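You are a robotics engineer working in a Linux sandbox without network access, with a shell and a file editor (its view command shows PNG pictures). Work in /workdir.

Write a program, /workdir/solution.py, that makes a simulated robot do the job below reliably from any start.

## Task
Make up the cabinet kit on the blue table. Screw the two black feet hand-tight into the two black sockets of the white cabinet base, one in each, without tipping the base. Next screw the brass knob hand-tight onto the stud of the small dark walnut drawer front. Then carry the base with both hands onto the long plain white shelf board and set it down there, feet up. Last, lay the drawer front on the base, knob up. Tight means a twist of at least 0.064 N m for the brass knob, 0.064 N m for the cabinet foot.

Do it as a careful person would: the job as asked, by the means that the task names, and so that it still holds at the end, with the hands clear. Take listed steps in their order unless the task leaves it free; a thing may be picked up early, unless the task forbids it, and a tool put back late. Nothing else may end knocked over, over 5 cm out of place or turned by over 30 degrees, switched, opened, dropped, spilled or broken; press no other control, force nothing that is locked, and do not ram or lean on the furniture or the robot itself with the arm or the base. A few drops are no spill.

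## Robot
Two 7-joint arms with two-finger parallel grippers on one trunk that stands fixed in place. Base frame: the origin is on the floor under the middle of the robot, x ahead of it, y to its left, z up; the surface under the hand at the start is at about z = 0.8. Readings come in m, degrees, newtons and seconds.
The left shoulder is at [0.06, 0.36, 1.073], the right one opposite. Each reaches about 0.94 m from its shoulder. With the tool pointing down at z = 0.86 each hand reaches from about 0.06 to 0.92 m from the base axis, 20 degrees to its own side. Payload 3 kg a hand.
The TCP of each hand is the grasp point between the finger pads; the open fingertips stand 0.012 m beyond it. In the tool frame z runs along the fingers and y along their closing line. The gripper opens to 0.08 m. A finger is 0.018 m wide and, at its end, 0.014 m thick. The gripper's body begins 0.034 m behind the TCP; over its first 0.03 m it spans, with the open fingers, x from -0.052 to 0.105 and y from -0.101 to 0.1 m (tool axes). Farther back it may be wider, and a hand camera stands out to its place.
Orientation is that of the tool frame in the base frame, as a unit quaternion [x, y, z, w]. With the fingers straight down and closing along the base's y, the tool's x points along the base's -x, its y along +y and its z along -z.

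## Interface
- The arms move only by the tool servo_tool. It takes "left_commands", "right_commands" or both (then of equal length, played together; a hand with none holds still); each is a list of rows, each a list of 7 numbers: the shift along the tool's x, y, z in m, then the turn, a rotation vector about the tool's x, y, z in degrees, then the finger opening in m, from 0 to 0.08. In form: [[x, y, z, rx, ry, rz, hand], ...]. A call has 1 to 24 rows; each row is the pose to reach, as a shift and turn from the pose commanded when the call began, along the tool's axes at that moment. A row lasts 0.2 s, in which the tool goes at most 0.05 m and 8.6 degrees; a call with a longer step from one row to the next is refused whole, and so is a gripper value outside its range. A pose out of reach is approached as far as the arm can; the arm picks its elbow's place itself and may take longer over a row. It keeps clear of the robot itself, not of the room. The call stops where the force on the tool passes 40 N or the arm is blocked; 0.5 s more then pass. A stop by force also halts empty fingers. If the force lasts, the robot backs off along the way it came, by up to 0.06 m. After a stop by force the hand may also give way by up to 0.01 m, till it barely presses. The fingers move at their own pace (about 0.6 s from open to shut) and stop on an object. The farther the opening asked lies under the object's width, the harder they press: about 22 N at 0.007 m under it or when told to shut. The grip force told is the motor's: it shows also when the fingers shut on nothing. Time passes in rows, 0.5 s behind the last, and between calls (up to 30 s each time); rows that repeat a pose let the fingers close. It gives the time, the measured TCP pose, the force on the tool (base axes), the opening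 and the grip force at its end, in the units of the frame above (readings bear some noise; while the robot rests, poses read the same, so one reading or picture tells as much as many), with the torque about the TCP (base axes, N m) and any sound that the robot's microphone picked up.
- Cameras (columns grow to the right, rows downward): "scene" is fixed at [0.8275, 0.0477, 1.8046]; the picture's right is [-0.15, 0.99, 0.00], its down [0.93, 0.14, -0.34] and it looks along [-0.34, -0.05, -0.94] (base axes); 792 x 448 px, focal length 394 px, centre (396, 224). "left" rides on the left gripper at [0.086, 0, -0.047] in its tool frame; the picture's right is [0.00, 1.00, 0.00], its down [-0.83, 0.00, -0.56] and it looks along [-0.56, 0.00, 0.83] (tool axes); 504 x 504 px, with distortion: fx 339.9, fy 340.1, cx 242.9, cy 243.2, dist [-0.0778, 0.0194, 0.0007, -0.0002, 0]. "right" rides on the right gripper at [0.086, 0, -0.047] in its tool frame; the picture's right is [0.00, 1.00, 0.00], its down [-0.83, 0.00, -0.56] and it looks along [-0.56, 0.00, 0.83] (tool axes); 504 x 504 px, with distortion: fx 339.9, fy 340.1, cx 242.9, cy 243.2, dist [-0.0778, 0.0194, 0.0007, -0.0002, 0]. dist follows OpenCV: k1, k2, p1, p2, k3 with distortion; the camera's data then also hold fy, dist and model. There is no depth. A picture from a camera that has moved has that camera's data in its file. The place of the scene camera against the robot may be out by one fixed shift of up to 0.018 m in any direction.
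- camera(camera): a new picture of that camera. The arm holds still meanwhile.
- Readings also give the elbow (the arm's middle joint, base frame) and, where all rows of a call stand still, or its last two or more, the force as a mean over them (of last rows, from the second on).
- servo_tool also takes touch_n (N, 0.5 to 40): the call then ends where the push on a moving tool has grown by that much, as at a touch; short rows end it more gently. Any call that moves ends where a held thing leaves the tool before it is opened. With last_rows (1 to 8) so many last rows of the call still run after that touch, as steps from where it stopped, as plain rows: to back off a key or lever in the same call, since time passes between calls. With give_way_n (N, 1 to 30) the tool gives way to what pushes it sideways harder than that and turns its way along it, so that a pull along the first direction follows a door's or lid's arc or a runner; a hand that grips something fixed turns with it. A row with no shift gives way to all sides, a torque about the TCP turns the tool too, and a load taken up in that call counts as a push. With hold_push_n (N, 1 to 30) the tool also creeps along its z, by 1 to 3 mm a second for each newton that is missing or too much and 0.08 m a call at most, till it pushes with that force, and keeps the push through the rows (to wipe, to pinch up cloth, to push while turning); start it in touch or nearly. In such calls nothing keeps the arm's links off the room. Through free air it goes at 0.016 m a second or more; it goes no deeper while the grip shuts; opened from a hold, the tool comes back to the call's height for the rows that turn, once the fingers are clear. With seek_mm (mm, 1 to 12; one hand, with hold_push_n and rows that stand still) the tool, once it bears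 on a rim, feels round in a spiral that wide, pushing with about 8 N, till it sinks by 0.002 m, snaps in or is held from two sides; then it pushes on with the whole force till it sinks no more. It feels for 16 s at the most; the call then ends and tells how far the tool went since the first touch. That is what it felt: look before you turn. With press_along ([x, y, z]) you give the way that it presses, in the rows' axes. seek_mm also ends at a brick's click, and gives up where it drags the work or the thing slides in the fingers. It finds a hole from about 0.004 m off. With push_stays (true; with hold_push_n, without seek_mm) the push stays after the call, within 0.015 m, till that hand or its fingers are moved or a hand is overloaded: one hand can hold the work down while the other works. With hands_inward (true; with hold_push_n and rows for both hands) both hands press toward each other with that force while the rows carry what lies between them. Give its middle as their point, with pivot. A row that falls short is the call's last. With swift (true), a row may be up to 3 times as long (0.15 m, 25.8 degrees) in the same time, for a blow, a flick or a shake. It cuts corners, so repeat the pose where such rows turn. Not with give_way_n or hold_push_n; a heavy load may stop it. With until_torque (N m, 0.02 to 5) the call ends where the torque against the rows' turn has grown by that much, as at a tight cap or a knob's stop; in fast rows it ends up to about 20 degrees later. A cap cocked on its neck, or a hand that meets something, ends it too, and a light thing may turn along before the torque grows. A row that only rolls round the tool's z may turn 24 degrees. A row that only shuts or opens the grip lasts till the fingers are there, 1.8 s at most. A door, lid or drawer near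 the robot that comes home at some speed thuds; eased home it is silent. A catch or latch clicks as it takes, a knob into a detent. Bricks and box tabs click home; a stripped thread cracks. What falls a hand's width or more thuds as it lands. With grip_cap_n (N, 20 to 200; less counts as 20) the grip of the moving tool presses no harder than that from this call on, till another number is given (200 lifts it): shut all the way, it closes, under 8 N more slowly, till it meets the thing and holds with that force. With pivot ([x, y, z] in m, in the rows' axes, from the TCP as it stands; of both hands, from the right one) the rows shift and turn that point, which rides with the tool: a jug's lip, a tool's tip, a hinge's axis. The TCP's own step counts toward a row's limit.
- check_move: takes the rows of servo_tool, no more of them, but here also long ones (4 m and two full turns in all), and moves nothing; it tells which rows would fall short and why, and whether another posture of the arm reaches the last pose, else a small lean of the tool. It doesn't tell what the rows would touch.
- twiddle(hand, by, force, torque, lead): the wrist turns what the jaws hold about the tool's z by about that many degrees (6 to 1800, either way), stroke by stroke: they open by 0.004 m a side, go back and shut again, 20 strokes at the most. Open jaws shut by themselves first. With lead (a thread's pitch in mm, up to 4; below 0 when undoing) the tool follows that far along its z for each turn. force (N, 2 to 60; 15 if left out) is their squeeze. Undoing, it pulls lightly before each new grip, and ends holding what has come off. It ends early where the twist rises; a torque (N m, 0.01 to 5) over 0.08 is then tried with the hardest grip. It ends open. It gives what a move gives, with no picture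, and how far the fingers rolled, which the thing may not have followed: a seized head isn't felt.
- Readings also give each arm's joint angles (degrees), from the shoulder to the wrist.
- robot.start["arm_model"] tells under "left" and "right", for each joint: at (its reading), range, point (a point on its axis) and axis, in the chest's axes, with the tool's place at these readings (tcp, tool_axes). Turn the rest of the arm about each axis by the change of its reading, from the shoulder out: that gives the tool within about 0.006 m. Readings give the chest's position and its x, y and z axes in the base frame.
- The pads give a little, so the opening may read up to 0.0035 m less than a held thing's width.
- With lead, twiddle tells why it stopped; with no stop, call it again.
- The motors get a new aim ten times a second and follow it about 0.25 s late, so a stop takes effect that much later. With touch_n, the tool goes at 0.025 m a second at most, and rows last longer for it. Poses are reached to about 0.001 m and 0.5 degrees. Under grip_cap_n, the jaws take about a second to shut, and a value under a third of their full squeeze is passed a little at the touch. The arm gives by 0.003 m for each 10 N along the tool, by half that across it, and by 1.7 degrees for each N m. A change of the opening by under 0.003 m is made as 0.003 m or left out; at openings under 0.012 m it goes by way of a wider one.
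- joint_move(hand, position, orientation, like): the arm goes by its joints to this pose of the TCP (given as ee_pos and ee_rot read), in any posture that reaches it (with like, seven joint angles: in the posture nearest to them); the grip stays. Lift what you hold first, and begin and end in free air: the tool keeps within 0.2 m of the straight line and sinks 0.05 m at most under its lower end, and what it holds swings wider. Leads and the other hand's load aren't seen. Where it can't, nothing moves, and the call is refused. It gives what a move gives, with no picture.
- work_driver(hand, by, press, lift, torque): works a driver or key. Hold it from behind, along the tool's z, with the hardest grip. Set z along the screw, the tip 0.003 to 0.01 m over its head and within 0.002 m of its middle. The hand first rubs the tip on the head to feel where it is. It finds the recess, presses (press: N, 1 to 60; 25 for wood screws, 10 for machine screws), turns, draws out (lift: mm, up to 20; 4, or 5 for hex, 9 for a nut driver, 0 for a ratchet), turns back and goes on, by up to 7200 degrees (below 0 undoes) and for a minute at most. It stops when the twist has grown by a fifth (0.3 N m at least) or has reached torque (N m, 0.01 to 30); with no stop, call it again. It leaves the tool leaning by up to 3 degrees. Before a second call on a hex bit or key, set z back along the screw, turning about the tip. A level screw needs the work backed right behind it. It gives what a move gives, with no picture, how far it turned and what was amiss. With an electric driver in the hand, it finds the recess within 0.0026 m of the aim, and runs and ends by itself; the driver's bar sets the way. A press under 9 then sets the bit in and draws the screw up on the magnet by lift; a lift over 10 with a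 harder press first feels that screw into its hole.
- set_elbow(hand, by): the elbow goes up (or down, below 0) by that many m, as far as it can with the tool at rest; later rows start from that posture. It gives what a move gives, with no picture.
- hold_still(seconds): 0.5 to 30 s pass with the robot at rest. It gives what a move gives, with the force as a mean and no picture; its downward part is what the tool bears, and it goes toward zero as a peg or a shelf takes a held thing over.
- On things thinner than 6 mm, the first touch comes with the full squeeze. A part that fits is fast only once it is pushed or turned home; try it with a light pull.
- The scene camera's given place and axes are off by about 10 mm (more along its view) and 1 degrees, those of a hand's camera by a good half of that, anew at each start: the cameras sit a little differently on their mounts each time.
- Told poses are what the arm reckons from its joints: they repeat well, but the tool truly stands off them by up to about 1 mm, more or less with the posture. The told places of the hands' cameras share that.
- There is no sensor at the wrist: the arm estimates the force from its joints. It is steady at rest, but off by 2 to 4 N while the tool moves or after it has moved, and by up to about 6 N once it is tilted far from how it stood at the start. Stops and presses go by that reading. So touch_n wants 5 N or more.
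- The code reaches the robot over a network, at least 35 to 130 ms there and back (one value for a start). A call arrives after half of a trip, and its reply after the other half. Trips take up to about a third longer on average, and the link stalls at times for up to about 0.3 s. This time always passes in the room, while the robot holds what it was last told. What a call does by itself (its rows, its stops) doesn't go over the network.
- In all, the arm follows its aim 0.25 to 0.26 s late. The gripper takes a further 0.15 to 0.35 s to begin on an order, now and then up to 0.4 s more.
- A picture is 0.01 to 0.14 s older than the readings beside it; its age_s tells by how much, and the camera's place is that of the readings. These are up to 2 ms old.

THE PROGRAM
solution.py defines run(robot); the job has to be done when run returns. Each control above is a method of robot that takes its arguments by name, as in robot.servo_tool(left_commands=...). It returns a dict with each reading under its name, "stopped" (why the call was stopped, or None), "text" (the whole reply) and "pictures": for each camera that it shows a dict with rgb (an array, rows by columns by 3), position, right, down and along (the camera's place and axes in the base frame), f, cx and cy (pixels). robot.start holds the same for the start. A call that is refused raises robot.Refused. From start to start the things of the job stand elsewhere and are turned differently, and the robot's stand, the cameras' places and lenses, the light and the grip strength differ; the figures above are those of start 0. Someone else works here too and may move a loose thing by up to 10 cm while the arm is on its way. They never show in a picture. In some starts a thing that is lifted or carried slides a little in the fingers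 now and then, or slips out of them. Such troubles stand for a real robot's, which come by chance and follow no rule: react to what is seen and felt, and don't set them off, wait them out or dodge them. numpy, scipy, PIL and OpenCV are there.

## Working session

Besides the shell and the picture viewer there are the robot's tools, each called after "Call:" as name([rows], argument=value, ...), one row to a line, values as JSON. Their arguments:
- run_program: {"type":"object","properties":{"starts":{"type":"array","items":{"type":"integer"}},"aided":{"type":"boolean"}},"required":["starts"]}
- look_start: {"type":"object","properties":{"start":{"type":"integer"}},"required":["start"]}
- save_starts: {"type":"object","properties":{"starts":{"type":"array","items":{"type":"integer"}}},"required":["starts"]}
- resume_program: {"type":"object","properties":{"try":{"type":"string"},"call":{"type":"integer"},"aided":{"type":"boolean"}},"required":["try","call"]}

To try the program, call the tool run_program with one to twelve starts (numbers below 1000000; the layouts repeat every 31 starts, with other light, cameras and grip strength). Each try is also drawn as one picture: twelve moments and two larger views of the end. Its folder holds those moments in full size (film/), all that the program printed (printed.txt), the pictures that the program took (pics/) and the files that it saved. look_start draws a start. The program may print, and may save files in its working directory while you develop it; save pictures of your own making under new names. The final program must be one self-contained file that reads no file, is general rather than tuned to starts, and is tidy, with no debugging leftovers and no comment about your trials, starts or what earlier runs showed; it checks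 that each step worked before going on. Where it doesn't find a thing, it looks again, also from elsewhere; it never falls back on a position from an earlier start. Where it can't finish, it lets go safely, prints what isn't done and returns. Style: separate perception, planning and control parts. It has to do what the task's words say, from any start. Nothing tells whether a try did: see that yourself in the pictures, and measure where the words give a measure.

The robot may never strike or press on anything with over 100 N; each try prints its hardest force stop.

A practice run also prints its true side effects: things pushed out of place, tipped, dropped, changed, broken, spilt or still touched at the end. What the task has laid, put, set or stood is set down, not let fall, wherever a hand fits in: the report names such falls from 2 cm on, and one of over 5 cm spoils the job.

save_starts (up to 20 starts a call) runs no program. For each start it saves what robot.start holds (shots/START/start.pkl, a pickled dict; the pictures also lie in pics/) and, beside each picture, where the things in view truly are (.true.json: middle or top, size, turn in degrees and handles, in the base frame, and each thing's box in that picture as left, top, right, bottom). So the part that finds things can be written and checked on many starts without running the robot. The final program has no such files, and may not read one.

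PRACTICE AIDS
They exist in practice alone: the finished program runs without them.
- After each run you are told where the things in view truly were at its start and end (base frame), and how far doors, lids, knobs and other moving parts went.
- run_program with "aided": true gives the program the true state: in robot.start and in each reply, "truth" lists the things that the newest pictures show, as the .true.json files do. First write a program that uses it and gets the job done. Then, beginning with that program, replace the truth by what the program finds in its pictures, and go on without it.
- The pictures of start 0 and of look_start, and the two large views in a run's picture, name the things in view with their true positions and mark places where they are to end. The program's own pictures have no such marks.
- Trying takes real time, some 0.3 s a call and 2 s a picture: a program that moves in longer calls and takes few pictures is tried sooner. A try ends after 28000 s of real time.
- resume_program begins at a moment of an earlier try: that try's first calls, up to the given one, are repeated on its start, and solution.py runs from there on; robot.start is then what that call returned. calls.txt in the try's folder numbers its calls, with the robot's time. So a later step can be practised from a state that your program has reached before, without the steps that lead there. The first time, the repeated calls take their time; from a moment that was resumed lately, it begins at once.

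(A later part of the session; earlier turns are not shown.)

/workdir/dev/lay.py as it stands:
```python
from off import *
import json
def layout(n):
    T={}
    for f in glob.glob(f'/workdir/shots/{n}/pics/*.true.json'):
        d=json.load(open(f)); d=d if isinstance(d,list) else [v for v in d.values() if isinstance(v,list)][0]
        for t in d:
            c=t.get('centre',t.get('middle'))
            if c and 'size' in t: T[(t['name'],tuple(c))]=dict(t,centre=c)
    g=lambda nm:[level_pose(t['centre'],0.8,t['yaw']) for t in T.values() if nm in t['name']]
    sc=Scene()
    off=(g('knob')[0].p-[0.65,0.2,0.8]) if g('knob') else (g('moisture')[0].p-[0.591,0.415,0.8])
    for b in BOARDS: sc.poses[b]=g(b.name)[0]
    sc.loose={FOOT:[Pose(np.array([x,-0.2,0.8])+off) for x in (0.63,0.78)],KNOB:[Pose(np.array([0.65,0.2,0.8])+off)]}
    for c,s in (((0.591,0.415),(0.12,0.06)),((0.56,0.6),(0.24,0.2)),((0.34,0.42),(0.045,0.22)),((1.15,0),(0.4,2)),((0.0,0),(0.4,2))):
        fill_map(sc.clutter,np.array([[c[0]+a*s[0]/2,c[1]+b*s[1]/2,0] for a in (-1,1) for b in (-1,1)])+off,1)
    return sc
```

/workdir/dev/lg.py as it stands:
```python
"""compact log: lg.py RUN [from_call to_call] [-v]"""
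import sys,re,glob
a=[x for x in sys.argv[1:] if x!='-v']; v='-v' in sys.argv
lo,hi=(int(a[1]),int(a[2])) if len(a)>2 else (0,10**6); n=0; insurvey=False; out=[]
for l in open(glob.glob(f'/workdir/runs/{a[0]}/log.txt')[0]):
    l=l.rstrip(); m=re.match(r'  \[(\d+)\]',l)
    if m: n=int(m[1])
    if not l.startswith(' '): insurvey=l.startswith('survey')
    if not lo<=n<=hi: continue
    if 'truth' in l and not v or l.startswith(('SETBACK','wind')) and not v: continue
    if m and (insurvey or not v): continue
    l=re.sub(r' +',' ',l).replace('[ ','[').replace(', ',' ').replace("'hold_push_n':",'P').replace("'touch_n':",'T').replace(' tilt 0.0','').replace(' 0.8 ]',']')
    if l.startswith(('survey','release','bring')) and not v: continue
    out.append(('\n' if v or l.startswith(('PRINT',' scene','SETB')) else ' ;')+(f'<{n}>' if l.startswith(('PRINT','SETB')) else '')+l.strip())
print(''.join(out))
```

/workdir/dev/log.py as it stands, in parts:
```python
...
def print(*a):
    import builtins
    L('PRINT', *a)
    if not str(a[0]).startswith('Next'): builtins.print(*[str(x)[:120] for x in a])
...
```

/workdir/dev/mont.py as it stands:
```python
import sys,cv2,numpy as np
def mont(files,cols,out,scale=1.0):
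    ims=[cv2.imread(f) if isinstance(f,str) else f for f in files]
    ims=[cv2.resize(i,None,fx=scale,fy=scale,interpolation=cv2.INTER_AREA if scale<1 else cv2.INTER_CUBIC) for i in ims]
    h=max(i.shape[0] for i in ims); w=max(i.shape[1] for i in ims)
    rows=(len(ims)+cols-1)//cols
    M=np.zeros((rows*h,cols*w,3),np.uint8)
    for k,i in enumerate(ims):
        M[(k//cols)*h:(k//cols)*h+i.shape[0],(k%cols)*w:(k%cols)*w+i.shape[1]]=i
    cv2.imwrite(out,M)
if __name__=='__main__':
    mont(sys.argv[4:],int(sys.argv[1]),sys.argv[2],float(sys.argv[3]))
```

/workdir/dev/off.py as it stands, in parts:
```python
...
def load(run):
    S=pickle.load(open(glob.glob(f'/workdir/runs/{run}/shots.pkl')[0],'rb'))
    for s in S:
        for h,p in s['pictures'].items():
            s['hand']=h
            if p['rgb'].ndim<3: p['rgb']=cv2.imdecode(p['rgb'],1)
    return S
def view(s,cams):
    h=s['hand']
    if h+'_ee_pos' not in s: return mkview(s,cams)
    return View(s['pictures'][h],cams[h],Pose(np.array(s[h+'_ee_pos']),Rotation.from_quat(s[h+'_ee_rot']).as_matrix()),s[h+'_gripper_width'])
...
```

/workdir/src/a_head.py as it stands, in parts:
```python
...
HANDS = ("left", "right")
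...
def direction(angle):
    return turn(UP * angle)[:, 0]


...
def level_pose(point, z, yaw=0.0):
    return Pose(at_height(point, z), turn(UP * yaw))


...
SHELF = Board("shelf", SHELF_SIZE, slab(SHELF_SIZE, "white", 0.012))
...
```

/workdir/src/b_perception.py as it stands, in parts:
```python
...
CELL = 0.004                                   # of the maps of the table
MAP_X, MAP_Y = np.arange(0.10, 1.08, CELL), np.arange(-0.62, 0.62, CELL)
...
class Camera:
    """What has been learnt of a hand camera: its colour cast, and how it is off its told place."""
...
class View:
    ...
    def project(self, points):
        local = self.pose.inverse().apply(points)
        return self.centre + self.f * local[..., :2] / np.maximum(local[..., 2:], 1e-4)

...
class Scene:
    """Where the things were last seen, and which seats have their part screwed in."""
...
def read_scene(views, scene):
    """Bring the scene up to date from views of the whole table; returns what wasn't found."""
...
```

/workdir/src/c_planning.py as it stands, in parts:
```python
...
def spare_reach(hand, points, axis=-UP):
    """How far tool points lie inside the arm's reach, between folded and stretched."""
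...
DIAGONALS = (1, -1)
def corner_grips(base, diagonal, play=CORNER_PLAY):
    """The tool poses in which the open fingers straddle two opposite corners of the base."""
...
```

View /workdir/runs/035_start107/film.png

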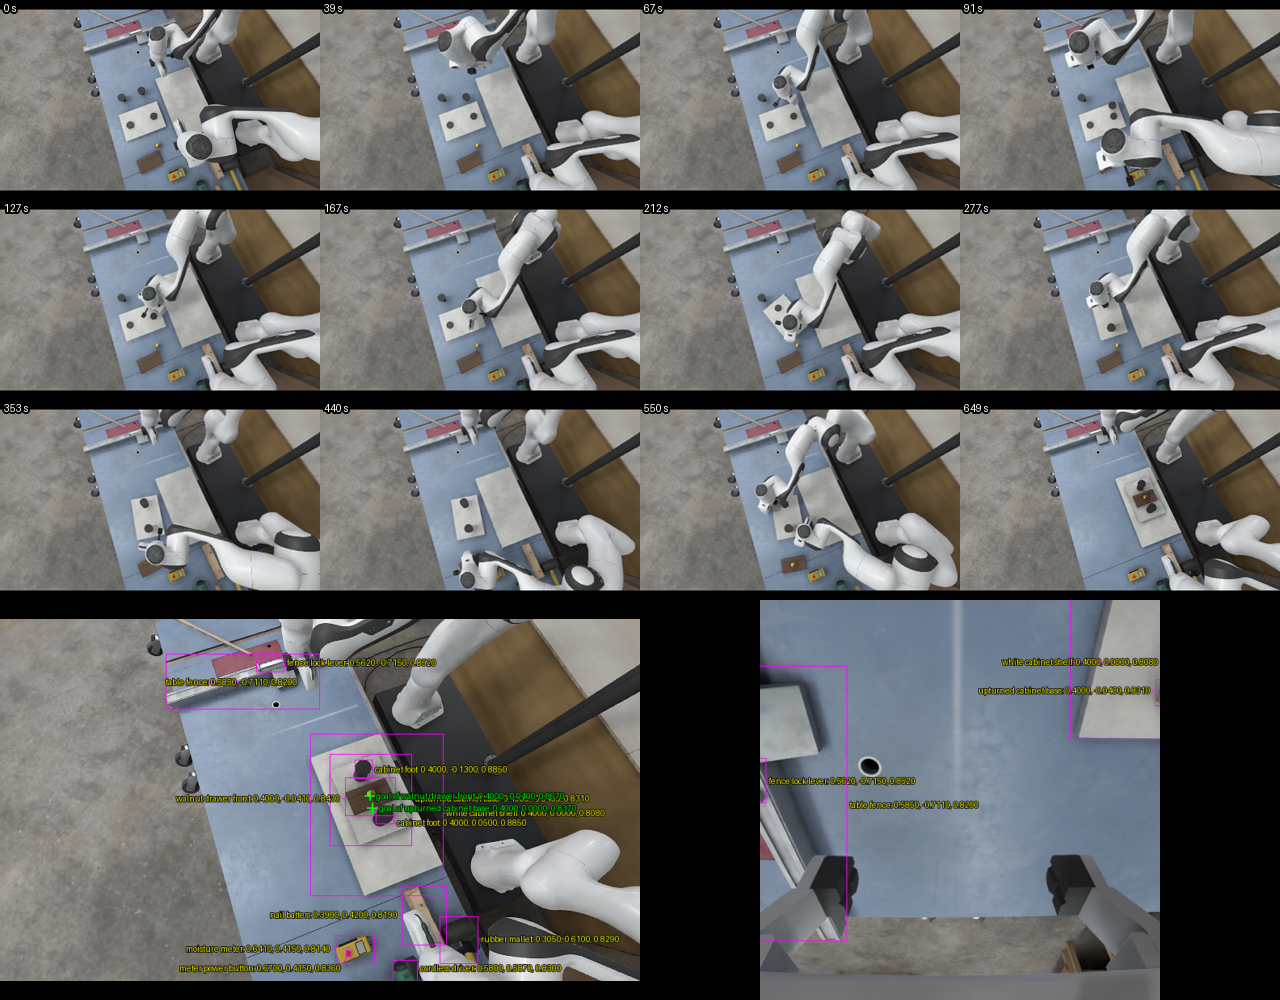

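```bash
cd /workdir/dev; cat > /tmp/fs.py <<'EOF'
import glob,re
for f in sorted(glob.glob('/workdir/runs/0*/log.txt')):
    L=open(f).read().split('\n'); front=base=None; stage=''; knob0=None; odd=[]
    for l in L:
        if l.startswith('      truth knob') and knob0 is None: knob0=[float(x) for x in re.search(r'\[(.*?)\]',l)[1].replace(',',' ').split()]
        if l.startswith('      truth front'):
            front=l.strip()
        if l.startswith('      truth base'): base=l.strip()
        if re.match(r'[a-z_]+',l): stage=l.strip()
        if 'passed its limit' in l and l.startswith('  ['): print(f.split('/')[-2], l.split()[0], stage, '|', front, '| knob0 y', knob0 and knob0[1], '|', base if 'front' not in stage else '')
EOF
python3 /tmp/fs.py; cat > /tmp/fs2.py <<'EOF'
import glob,re
out=[]
for f in sorted(glob.glob('/workdir/runs/0*/log.txt')):
    L=open(f).read().split('\n'); front=None; knob0=None
    for l in L:
        if l.startswith('      truth knob') and knob0 is None: knob0=[float(x) for x in re.search(r'\[(.*?)\]',l)[1].replace(',',' ').split()]
        if l.startswith('      truth front'): front=[float(x) for x in re.search(r'\[(.*)',l)[1].replace(',',' ').replace(']',' ').replace('None','0').split()]
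        if l.startswith('wind drawer front 0 470') and front and knob0: out.append((round(front[1]-knob0[1],3), front[3], f.split('/')[-2]))
print(*sorted(out),sep='; ')
EOF
python3 /tmp/fs2.py; grep -l joint *.py; sed -n 1,30p t32.py
```

```text
020_start0 [28] wind base 1 470.0 5 | None | knob0 y None | None
023_start49 [138] wind drawer front 0 7 12 | truth front [0.815, 0.193, 0.81] 96.0 1 | knob0 y 0.15 | 
023_start51 [152] carry_base | truth front [0.815, 0.198, 0.809] -70.0 0 | knob0 y 0.15 | truth base [0.401, -0.05, 0.831] 90.0 0
029_start88 [173] carry_base | None | knob0 y None | None
030_start8 [69] drag drawer front left | truth front [0.829, 0.081, 0.809] -175.0 0 | knob0 y 0.1 | 
035_start107 [182] wind drawer front 0 470.0 5 | truth front [0.794, 0.3, 0.811] -175.0 3 | knob0 y 0.2 | 
035_start107 [250] wind drawer front 0 14 12 | truth front [0.783, 0.3, 0.811] -174.0 2 | knob0 y 0.2 | 
(0.004, -173.0, '030_start8'); (0.037, 6.0, '031_start10'); (0.04, -173.0, '022_start39'); (0.04, -173.0, '031_start8'); (0.044, 137.0, '031_start13'); (0.048, -64.0, '023_start51'); (0.048, 101.0, '023_start49'); (0.052, 115.0, '035_start121'); (0.059, -40.0, '028_start55'); (0.064, -174.0, '023_start43'); (0.065, -68.0, '032_start20'); (0.066, 122.0, '035_start119'); (0.068, -65.0, '022_start40'); (0.068, -65.0, '032_start9'); (0.072, 101.0, '035_start111'); (0.073, 175.0, '021_start0'); (0.076, 32.0, '022_start34'); (0.079, 65.0, '022_start35'); (0.079, 65.0, '030_start4'); (0.08, -175.0, '023_start45'); (0.081, -98.0, '032_start16'); (0.081, 87.0, '032_start17'); (0.082, -98.0, '023_start47'); (0.083, 87.0, '023_start48'); (0.085, 11.0, '035_start120'); (0.086, 124.0, '023_start44'); (0.087, -137.0, '035_start104'); (0.087, -39.0, '035_start117'); (0.09, -136.0, '023_start42');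 (0.09, 29.0, '021_start2'); (0.098, 172.0, '035_start116'); (0.098, 176.0, '021_start5'); (0.102, 54.0, '030_start6'); (0.104, -175.0, '035_start107'); (0.106, -101.0, '023_start50'); (0.106, -101.0, '032_start19'); (0.107, 172.0, '028_start54'); (0.108, 10.0, '022_start41'); (0.109, -173.0, '022_start38'); (0.109, 101.0, '035_start118'); (0.114, -164.0, '022_start32'); (0.116, 84.0, '023_start46'); (0.116, 84.0, '032_start15'); (0.116, 86.0, '035_start122'); (0.118, 111.0, '021_start30'); (0.137, 53.0, '022_start37')
exp1.py
exp2.py
exp3.py
exp5.py
good_021.py
lib0.py
t19.py
t27.py
x1.py
x3.py
from off import *
import off
from multiprocessing import Pool
def cat(t): return 'U' if t<12 else 'I' if t>135 else 'L'
def one(r):
    run,n,shots,cs,ts=r; c={}
    for h,(g,p,R) in cs.items(): c[h]=Camera(); c[h].gains=g; c[h].mount=Pose(p,R); c[h].placed=c[h].aimed=True
    V=[view(s,c) for s in shots]; sc=Scene(); log=[]
    hi=[t for t in ts if 'foot' in t['name'] and t['tilt']<5 and t['centre'][2]>0.865]
    sc.fitted[BASE]=[0,1][:len({round(t['centre'][1]*10) for t in hi})]
    def lk(views,part,pose): x=likeness(views,part,pose); log.append((part,pose,x-0.07*(gap_under(sc,part,pose)>0.007 or not(pose.on_end or abs(pose.tilt-part.lying_tilt)<18)))); return x
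    off.likeness=lk; t0=time.process_time(); m=read_scene(V,sc); o=[]
    for part,ps in sc.loose.items():
        for p in ps:
            mid=p.apply(UP*part.profile[-1][1]/2); T=[t for t in ts if part.name in t['name']]
            t=min(T,key=lambda t:apart(t['centre'],mid)) if T else dict(centre=mid,tilt=0)
            near=[(cat(q.tilt),x) for k,q,x in log if k is part and apart(part.head_of(q),part.head_of(p))<0.7*part.width]
            o.append((run,n,part.name,cat(t['tilt']),cat(p.tilt),np.linalg.norm(mid-t['centre'])*1000,max([x for k,x in near if k==cat(t['tilt'])],default=0),max([x for k,x in near if k!=cat(t['tilt'])],default=0)))
    false=max([x for k,q,x in log if all(apart(k.head_of(q),k.head_of(p))>0.7*k.width for p in sc.loose[k])],default=0)
    return o,(run,n,[x.name for x in m],round(float(false),2),round(time.process_time()-t0,1))
if __name__=='__main__':
    R=Pool(2).map(one,pickle.load(open('/tmp/surv.pkl','rb'))); O=sum((r[0] for r in R),[])
    for k in product(('foot','knob'),'ULI'):
        X=np.array([o[5:] for o in O if o[2:4]==k])
        if len(X): print(k,len(X),'err max',X[:,0].max().round(1),'like',X[:,1].min().round(2),X[:,1].mean().round(2),'margin',(X[:,1]-X[:,2]).min().round(3),(X[:,1]-X[:,2]).mean().round(2))
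    print('wrong',[o for o in O if o[3]!=o[4] or o[5]>6]); print('missing',[r[1] for r in R if r[1][2]]); print('false',sorted(r[1][3] for r in R)[-8:],'time',max(r[1][4] for r in R))
```

```bash
cd /workdir/dev; cat off.py; cat > t34.py <<'EOF'
from off import *
import sys
S=pickle.load(open('/workdir/runs/035_start107/shots.pkl','rb'))
c={h:Camera() for h in HANDS}; V=[view(s,c) for s in S[:6]]; sc=Scene(); print(read_scene(V,sc))
for x in (0.5,0.7,0.8,0.9):
    i=int((x-MAP_X[0])/CELL); print(x, MAP_Y[sc.from_joint[i].argmin()])
xs,ys=np.arange(0.95,0.6,-0.0005),np.arange(0.48,0.13,-0.0005)
P=np.dstack([*np.meshgrid(xs,ys,indexing='ij'),np.full((len(xs),len(ys)),0.8)])
ims=[]
for v in (V[2],view(S[76],c)):
    px=v.project(P).astype(np.float32); im=cv2.remap(v.rgb,px[...,0],px[...,1],cv2.INTER_LINEAR).clip(0,255).astype(np.uint8)
    for y in (0.2,0.25,0.3,0.35,0.4): cv2.putText(im,f'|{y}',(int((0.48-y)/0.0005)-2,15),0,0.5,(255,255,0))
    ims.append(im)
cv2.imwrite('m.png',np.hstack(ims)[...,::-1])
EOF
python3 t34.py
```

```text
import sys,pickle,time,glob; sys.path.insert(0,'/workdir/dev')
import numpy as np
np.set_printoptions(precision=4,suppress=True,linewidth=170)
for f in sorted(glob.glob('/workdir/src/[a-e]_*.py')): exec(compile(open(f).read(),f,'exec'))
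from mont import mont
CAMT=Pose(np.array([0.0858,0,-0.0478]),np.array([[0,1,0],[-0.8268,0,-0.5625],[-0.5625,0,0.8268]]).T)
def mkview(s,cams,opening=0.08):
    h=list(s['pictures'])[0]; p=s['pictures'][h]
    told=Pose(np.array(p['position']),Rotation.from_matrix(np.array([p['right'],p['down'],p['along']]).T).as_matrix())
    return View(p,cams[h],told@CAMT.inverse(),s.get(h+'_gripper_width',opening))
def tp(s,name):
    return [level_pose(t['centre'],t['foot_top_z'][0],t['yaw']) for t in s['truth'] if name in t['name']]
def draw(v,items=(),sc=1):
    im=np.clip(v.rgb[...,::-1]*(0.6+0.4*v.clear[...,None]),0,255).astype(np.uint8); im=cv2.resize(im,None,fx=sc,fy=sc,interpolation=cv2.INTER_CUBIC)
    for shape,pose in items:
        for c,P,N in outline(v,shape,pose):
            for u in v.project(P): cv2.circle(im,tuple(np.rint((u+.5)*sc-.5).astype(int).tolist()),1,(0,0,255),-1)
    return im
def classes(v):
    im=np.full(v.rgb.shape,(200,0,200),np.uint8)
    for n,c in dict(table=(200,120,60),white=(255,255,255),black=(0,0,0),walnut=(30,60,140),brass=(0,220,255)).items(): im[v.masks[n]>0]=c
    im[(v.masks['white']*v.masks['black'])>0]=128
    return im
def load(run):
    S=pickle.load(open(glob.glob(f'/workdir/runs/{run}/shots.pkl')[0],'rb'))
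    for s in S:
        for h,p in s['pictures'].items():
            s['hand']=h
            if p['rgb'].ndim<3: p['rgb']=cv2.imdecode(p['rgb'],1)
    return S
def view(s,cams):
    h=s['hand']
    if h+'_ee_pos' not in s: return mkview(s,cams)
    return View(s['pictures'][h],cams[h],Pose(np.array(s[h+'_ee_pos']),Rotation.from_quat(s[h+'_ee_rot']).as_matrix()),s[h+'_gripper_width'])
def relief_im(sc,extra=()):
    r=sc.relief(); im=cv2.applyColorMap(((r-0.8)/0.125*255).clip(0,255).astype(np.uint8),cv2.COLORMAP_VIRIDIS); im=cv2.resize(im,None,fx=2,fy=2,interpolation=cv2.INTER_NEAREST)
    for pts,col in extra:
        for p in np.reshape(pts,(-1,3)): cv2.circle(im,(int((p[1]-MAP_Y[0])/CELL*2+1),int((p[0]-MAP_X[0])/CELL*2+1)),1,col,-1)
    return im
def report(sc,S):
    T={}
    for s in S:
        for t in s['truth']: T[(t['name'],tuple(t['centre']))]=t
    out=[]
    for b,p in sc.poses.items():
        t=[t for t in T.values() if b.name in t['name']]
        out.append(f"{b.name} {((p.p[:2]-t[-1]['centre'][:2])*1000).round(1)} {wrap(p.yaw-t[-1]['yaw'],180):.1f} z{p.p[2]:.3f}" if t else f"{b.name} {p.p} {p.yaw:.1f} tilt {p.tilt:.1f}")
    for part,ps in sc.loose.items():
        for p in ps:
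            c=p.apply(UP*part.profile[-1][1]/2); ts=[t for t in T.values() if part.name in t['name']]
            out.append(f"{part.name} {((c-min(ts,key=lambda t:apart(t['centre'],c))['centre'])*1000).round(1) if ts else c} tilt {p.tilt:.0f}")
    print(' | '.join(out))
def replay(run,upto=6):
    S=load(run); c={h:Camera() for h in HANDS}; V=[view(s,c) for s in S[:upto]]; sc=Scene(); read_scene(V,sc); return S,c,sc
def truths(s,*names):
    return [(t['name'].split()[-1],t['centre'],t['yaw'],t.get('tilt'),t.get('foot_top_z')) for t in s['truth'] if any(n in t['name'] for n in names) and 'yaw' in t]
def drawfit(v,shape,pose,span=2.5,sc=1):
    im=draw(v,sc=sc)
    for c,P,N in outline(v,shape,pose):
        o=edge_offsets(v,c,P,N,span)
        for u,e in zip(v.project(P),o): cv2.circle(im,tuple(np.rint((u+.5)*sc-.5).astype(int).tolist()),2,(0,255,0) if abs(e)<.7*span else (0,0,255),-1)
    return imTraceback (most recent call last):
  File "/workdir/dev/t34.py", line 4, in <module>
    c={h:Camera() for h in HANDS}; V=[view(s,c) for s in S[:6]]; sc=Scene(); print(read_scene(V,sc))
                                      ~~~~^^^^^
  File "/workdir/dev/off.py", line 32, in view
    h=s['hand']
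      ~^^^^^^^^
KeyError: 'hand'
```

View /workdir/dev/m.png

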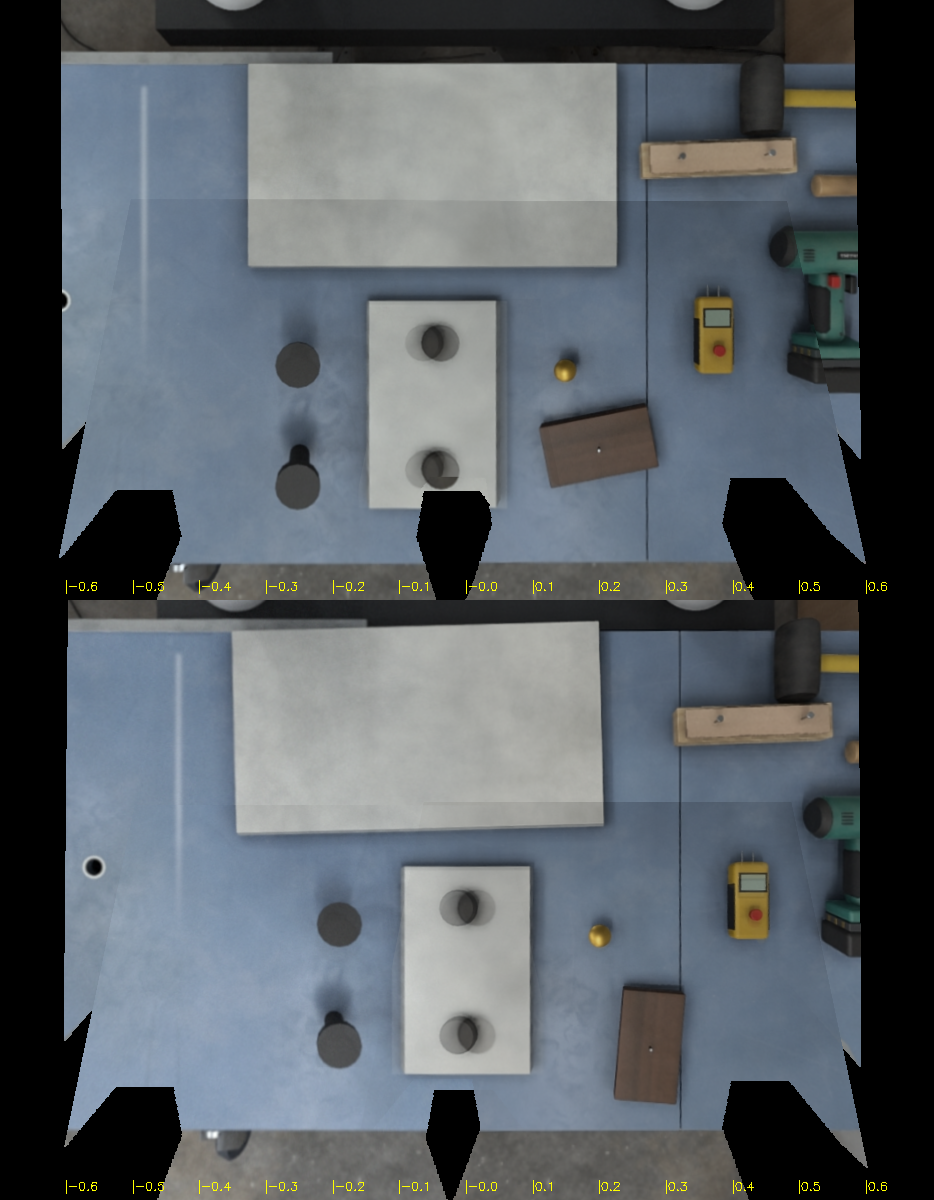

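```bash
cd /workdir; grep -rh -i "goal" shots/*/pics/*.true.json shots/*/*.true.json start0/pics/*.json 2>/dev/null | head -3 | cut -c1-300; cd dev; python3 - <<'EOF'
from off import *
S=load('035_start118'); seen=set()
for s in S:
    for t in s['truth']:
        if 'goal' in t['name'] and t['name'] not in seen: print(t); seen.add(t['name'])
EOF
cat t11.py; python3 t11.py 2>&1 | cut -c1-220
```

```text
from lay import *
ims=[]
for n in range(31):
    try: sc=layout(n)
    except IndexError: print(n,'incomplete'); continue
    t=time.time(); o=[n,'W' if is_workable(sc,BASE) else 'drag!',[plan_grasp(sc,FOOT,p) is not None for p in sc.loose[FOOT]]]
    seat=max((0,1),key=lambda k:spare_reach('right',sc.seat(BASE,k).p)); sc.fitted[BASE]=[seat]; feet=sc.loose[FOOT]; R=[]
    for keep in feet:
        sc.loose[FOOT]=[keep]; c,P=plan_swing(sc,seat); room=room_around(sc,BASE); R.append((c,P,keep,min(room[map_index(BASE.rim(p))].min() for p in P)))
    o+=[[(round(float(r[0]),1),round(float(r[3])*1000)) for r in R]]; c,P,keep,_=min(R,key=lambda r:r[0]); sc.loose[FOOT]=[keep]; b0=sc.poses[BASE]; sc.poses[BASE]=P[-1]
    o+=['turn',3*len(P),(P[-1].p-b0.p)[:2],is_workable(sc,BASE),plan_grasp(sc,FOOT,keep) is not None]
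    sc.loose[FOOT]=[]; sc.fitted[BASE]=[0,1]
    if not is_workable(sc,FRONT):
        c,sh=plan_drag(sc,FRONT); pr=plan_press(sc,FRONT,sh); sc.poses[FRONT]=sc.poses[FRONT].shifted(sh); o+=['drag',round(c,1),sh[:2],pr and (pr[0],round(180-pr[1].tilt),round(roll_of(*pr))),is_workable(sc,FRONT)]
    o+=['knob',plan_grasp(sc,KNOB,sc.loose[KNOB][0]) is not None]; sc.loose[KNOB]=[]; sc.fitted[FRONT]=[0]
    d,pl=plan_carry(sc); o+=[is_workable(sc,BASE),d,(pl.p-sc.poses[SHELF].p)[:2].round(2),round(plan_shelf_place(sc.poses[SHELF],d)[0],3)]
    sc.poses[BASE]=pl; L=plan_laying(sc)
    if L:
        h,g,r=L; f=sc.poses[FRONT]; rt=plan_route(sc.relief(f),h,g,r,load_of(FRONT.bare,g.inverse()@f,0.032),pl.yaw+90); o+=[h,len(rt),round(max(p.p[2] for p in rt),3)]
    else: o+=['NOLAY']
    print(*o,round(time.time()-t,1))
0 W [True, True] [(1.9, 20), (1.9, 20)] turn 87 [-0.012 -0.004] True True knob True True 1 [ 0.   -0.01] 0.041 left 45 0.905 0.8
1 W [True, True] [(4.0, 12), (2.2, 20)] turn 96 [-0.048 -0.02 ] True True knob True True 1 [-0.01 -0.05] 0.041 left 46 0.905 0.8
2 W [True, True] [(4.2, 14), (2.4, 18)] turn 96 [-0.044 -0.024] True True drag 1.0 [-0.052  0.   ] ('left', 12, 45) True knob True True 1 [ 0. -0.] 0.075 left 46 0.901 0.8
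3 W [True, True] [(2.4, 20), (2.4, 20)] turn 90 [-0.008  0.028] True True knob True True 1 [ 0. -0.] 0.058 left 39 0.901 0.8
4 W [True, True] [(1.4, 20), (1.7, 20)] turn 69 [-0.028  0.004] True True knob True True 1 [ 0.   -0.03] 0.041 left 42 0.905 0.8
5 W [True, True] [(2.3, 20), (2.3, 17)] turn 93 [-0.036  0.   ] True True drag 1.4 [-0.064  0.024] ('left', 12, 45) True knob True True 1 [ 0. -0.] 0.094 left 46 0.905 0.8
6 W [True, True] [(2.5, 18), (2.3, 20)] turn 99 [-0.032  0.016] True True drag 1.3 [-0.06   0.024] ('left', 12, 45) True knob True True 1 [ 0. -0.] 0.086 left 38 0.905 0.8
7 W [True, True] [(1.8, 20), (1.9, 20)] turn 90 [-0.012  0.   ] True True knob True True 1 [ 0.   -0.03] 0.041 left 43 0.905 0.8
8 W [True, True] [(2.4, 36), (2.1, 20)] turn 90 [-0.048 -0.012] True True knob True True 1 [ 0. -0.] 0.058 left 37 0.901 0.8
9 W [True, True] [(2.1, 20), (2.1, 20)] turn 90 [-0.036 -0.004] True True knob True True 1 [ 0.01 -0.1 ] 0.043 left 46 0.901 0.8
10 W [True, True] [(1.8, 20), (1.9, 20)] turn 90 [-0.012  0.   ] True True knob True True 1 [ 0.   -0.03] 0.041 left 43 0.901 0.8
11 W [True, True] [(2.1, 20), (2.0, 20)] turn 93 [-0.048 -0.016] True True drag 0.7 [-0.036  0.004] ('left', 12, 45) True knob True True 1 [ 0. -0.] 0.089 left 45 0.905 0.8
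12 W [True, True] [(2.9, 16), (2.7, 20)] turn 108 [-0.04 -0.04] True True drag 0.9 [-0.028  0.036] ('left', 12, 45) True knob True True 1 [ 0. -0.] 0.047 left 39 0.901 0.8
13 W [True, True] [(2.1, 18), (2.1, 20)] turn 84 [-0.012 -0.008] True True knob True True 1 [-0.   -0.05] 0.044 left 43 0.905 0.8
14 W [True, True] [(3.7, 12), (2.1, 20)] turn 90 [-0.052 -0.016] True True knob True True 1 [ 0.   -0.04] 0.04 left 41 0.905 0.8
15 W [True, True] [(2.0, 18), (2.4, 17)] turn 90 [-0.012  0.   ] True True knob True True 1 [ 0. -0.] 0.082 left 42 0.905 0.8
16 W [True, True] [(2.7, 16), (2.3, 18)] turn 102 [-0.04 -0.02] True True knob True True 1 [ 0. -0.] 0.073 left 43 0.905 0.8
17 W [True, True] [(2.1, 16), (1.9, 20)] turn 90 [-0.016  0.   ] True True knob True True 1 [ 0. -0.] 0.058 left 37 0.901 0.8
18 W [True, True] [(4.2, 20), (2.3, 20)] turn 93 [-0.056 -0.028] True True knob True True 1 [ 0. -0.] 0.047 left 37 0.901 0.8
19 W [True, True] [(1.9, 20), (1.9, 20)] turn 90 [-0.008  0.   ] True True knob True True -1 [0.   0.08] 0.041 left 37 0.901 0.8
20 W [True, True] [(3.8, 20), (2.3, 20)] turn 93 [-0.056 -0.024] True True knob True True 1 [ 0. -0.] 0.047 left 37 0.901 0.8
21 W [True, True] [(2.6, 20), (2.4, 20)] turn 90 [-0.052  0.036] True True knob True True 1 [ 0. -0.] 0.047 left 38 0.901 0.8
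22 W [True, True] [(2.3, 16), (2.0, 20)] turn 84 [-0.044 -0.02 ] True True knob True True 1 [ 0. -0.] 0.047 left 38 0.901 0.9
23 W [True, True] [(2.2, 20), (2.0, 20)] turn 90 [-0.052 -0.016] True True knob True True 1 [ 0. -0.] 0.047 left 39 0.905 0.8
24 W [True, True] [(2.1, 20), (2.1, 18)] turn 84 [-0.048  0.028] True True knob True True 1 [ 0. -0.] 0.047 left 41 0.905 0.8
25 W [True, True] [(2.6, 20), (1.9, 20)] turn 72 [-0.028 -0.016] True True knob True True -1 [0.01 0.1 ] 0.043 left 34 0.901 0.8
26 W [True, True] [(3.7, 12), (2.1, 20)] turn 90 [-0.052 -0.016] True True drag 1.1 [-0.056  0.   ] ('left', 12, 45) True knob True True 1 [ 0.   -0.04] 0.04 left 39 0.905 0.9
27 W [True, True] [(3.7, 12), (2.1, 20)] turn 90 [-0.052 -0.016] True True knob True True 1 [ 0.   -0.04] 0.04 left 43 0.905 0.9
28 W [True, True] [(2.0, 20), (2.0, 20)] turn 90 [-0.024  0.   ] True True knob True True -1 [0.   0.08] 0.041 left 38 0.905 0.9
29 W [True, True] [(2.2, 20), (2.4, 20)] turn 87 [-0.016  0.044] True True knob True True 1 [ 0. -0.] 0.058 left 41 0.901 0.9
30 W [True, True] [(3.7, 12), (1.9, 20)] turn 78 [-0.028 -0.016] True True knob True True -1 [0.03 0.1 ] 0.003 left 41 0.905 0.9
```

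```bash
cd /workdir/dev; python3 - <<'EOF'
from lay import *
for n in (1,4,9,13,14,19,25,28,30):
    sc=layout(n); sh=sc.poses[SHELF]; o=[]
    for d in DIAGONALS:
        o.append([int(1000*min(spare_reach(h,t.p) for h,t in corner_grips(level_pose(sh.p+a*direction(sh.yaw%180),0.816,sh.yaw),d).items())) for a in (-.1,-.075,-.05,-.025,0,.025,.05,.075,.1)])
    print(n,sh.p[:2],round(sh.yaw),*o)
EOF
for r in 035_start118 035_start121; do python3 lg.py $r -v | grep -A200 "^carry_base" | grep -E "span" | cut -c1-230 | tail -5; done; python3 lg.py 021_start30 -v | grep -A200 "^carry_base" | grep -E "span|truth base" | cut -c1-230 | tail -8
```

```text
1 [ 0.389 -0.003] 83 [75, 58, 41, 25, 11, -2, -14, -24, -32] [-73, -56, -38, -19, 0, 20, 41, 62, 84]
4 [ 0.35 -0.05] 90 [64, 70, 58, 37, 16, -3, -22, -40, -57] [-110, -100, -88, -73, -57, -40, -22, -3, 16]
9 [ 0.309 -0.002] 89 [34, 17, -4, -25, -45, -65, -83, -101, -116] [-123, -106, -88, -69, -48, -27, -6, 15, 38]
13 [ 0.337 -0.045] 85 [31, 39, 44, 24, 5, -12, -29, -45, -60] [-133, -118, -102, -84, -65, -45, -24, -2, 18]
14 [0.4 0. ] 90 [85, 66, 47, 29, 11, -4, -19, -33, -45] [-45, -33, -19, -4, 11, 29, 47, 66, 85]
19 [0.35 0.  ] 90 [58, 37, 16, -3, -22, -40, -57, -73, -88] [-88, -73, -57, -40, -22, -3, 16, 37, 58]
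25 [ 0.387 -0.068] 99 [134, 122, 99, 76, 54, 32, 10, -11, -32] [-48, -47, -43, -37, -29, -19, -7, 4, 19]
28 [0.35 0.  ] 90 [58, 37, 16, -3, -22, -40, -57, -73, -88] [-88, -73, -57, -40, -22, -3, 16, 37, 58]
30 [ 0.372 -0.127] -83 [105, 104, 104, 105, 95, 72, 49, 27, 5] [-76, -78, -78, -76, -71, -64, -54, -43, -30]
[160] t 329.5 4 {P 24} l [0.513 0.1542 0.8536] roll -66/-39 lean 0.7 F [11.2 22.0 -4.6] Tz -0.32 w 0.0802 r [0.3837 -0.1129 0.8523] roll -39/-39 lean 1.1 F [-9.0 -22.1 -5.0] Tz -0.27 w 0.0802 span 0.2968
[161] t 330.9 4 {P 24} l [0.4684 0.1676 0.8519] roll -66/-41 lean 0.5 F [11.2 21.9 -4.0] Tz -0.09 w 0.0802 r [0.3376 -0.0987 0.8514] roll -45/-45 lean 1.1 F [-11.5 -21.7 -4.3] Tz -0.19 w 0.0802 span 0.2967
[162] t 332.4 4 {P 24} l [0.4681 0.1682 0.8449] roll -66/-39 lean 0.5 F [9.4 21.9 -3.3] Tz -0.09 w 0.0802 r [0.3373 -0.0982 0.8447] roll -45/-45 lean 1.1 F [-9.5 -21.3 -3.6] Tz 0.14 w 0.0802 span 0.2968
[163] t 333.8 4 {P 24} l [0.4683 0.1681 0.8354] roll -66/-38 lean 0.3 F [9.1 24.1 -2.4] Tz -0.13 w 0.0802 r [0.3376 -0.0981 0.836] roll -45/-45 lean 1.1 F [-11.6 -21.7 -4.9] Tz -0.14 w 0.0802 span 0.2966
[164] t 335.2 4 {P 11} l [0.4687 0.1678 0.833] roll -66/-38 lean 0.1 F [2.9 12.8 1.6] Tz 0.01 w 0.0799 r [0.3373 -0.0982 0.8338] roll -45/-46 lean 0.7 F [-4.5 -10.9 -3.6] Tz 0.11 w 0.0799 span 0.2967
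[166] t 328.7 4 {P 24} l [0.4773 0.1918 0.8528] roll -77/-57 lean 0.8 F [11.3 21.8 -4.1] Tz -0.27 w 0.0799 r [0.3103 -0.0536 0.8523] roll -61/-60 lean 1.1 F [-11.1 -20.5 -5.2] Tz -0.38 w 0.0799 span 0.2968
[167] t 330.1 4 {P 24} l [0.4329 0.2028 0.8521] roll -77/-65 lean 0.9 F [11.6 21.4 -3.5] Tz -0.4 w 0.0799 r [0.2645 -0.0417 0.8534] roll -68/-67 lean 1.1 F [-12.0 -20.7 -4.0] Tz -0.37 w 0.0799 span 0.2969
[168] t 331.5 4 {P 24} l [0.4337 0.202 0.8449] roll -77/-60 lean 0.7 F [9.0 22.3 -3.3] Tz -0.27 w 0.0799 r [0.2653 -0.0422 0.8445] roll -68/-67 lean 1.0 F [-11.4 -19.4 -3.7] Tz -0.31 w 0.0799 span 0.2966
[169] t 332.9 4 {P 24} l [0.4344 0.2029 0.8358] roll -77/-57 lean 0.7 F [10.5 22.8 -4.5] Tz -0.3 w 0.0799 r [0.2661 -0.0414 0.8361] roll -67/-67 lean 1.2 F [-12.8 -20.5 -2.9] Tz -0.2 w 0.0799 span 0.2967
[170] t 334.3 4 {P 11} l [0.4345 0.2027 0.8319] roll -77/-56 lean 0.3 F [3.1 10.6 -1.8] Tz -0.22 w 0.0799 r [0.266 -0.0417 0.8335] roll -67/-68 lean 0.6 F [-4.8 -8.3 -3.0] Tz -0.17 w 0.0799 span 0.2969
[169] t 332.6 4 {P 24} l [0.3177 0.0027 0.8525] roll 70/87 lean 0.7 F [-13.2 19.2 -3.4] Tz 0.18 w 0.08 r [0.5096 -0.2237 0.8522] roll 89/85 lean 0.8 F [15.8 -18.8 -4.3] Tz 0.28 w 0.08 span 0.2968
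truth base [0.372 -0.126 0.85] 96.0 0
[170] t 334.0 4 {P 24} l [0.2745 -0.0142 0.8522] roll 77/92 lean 0.6 F [-13.6 18.8 -3.3] Tz 0.27 w 0.08 r [0.4692 -0.2379 0.8525] roll 90/88 lean 0.7 F [15.7 -19.0 -4.0] Tz 0.33 w 0.08 span 0.2966
truth base [0.371 -0.127 0.84] 96.0 0
[171] t 335.4 4 {P 24} l [0.2738 -0.0155 0.843] roll 77/95 lean 0.6 F [-13.1 18.9 -3.4] Tz 0.3 w 0.08 r [0.4686 -0.2394 0.8424] roll 90/87 lean 0.6 F [14.7 -20.4 -2.9] Tz 0.35 w 0.08 span 0.2968
truth base [0.373 -0.127 0.831] 97.0 0
[172] t 336.8 4 {P 24} l [0.2748 -0.0157 0.8328] roll 77/98 lean 0.5 F [-14.4 19.3 -2.5] Tz 0.51 w 0.08 r [0.4706 -0.2388 0.8335] roll 90/86 lean 0.5 F [15.5 -20.6 -0.1] Tz 0.28 w 0.08 span 0.2968
truth base [0.372 -0.127 0.831] 98.0 0
```

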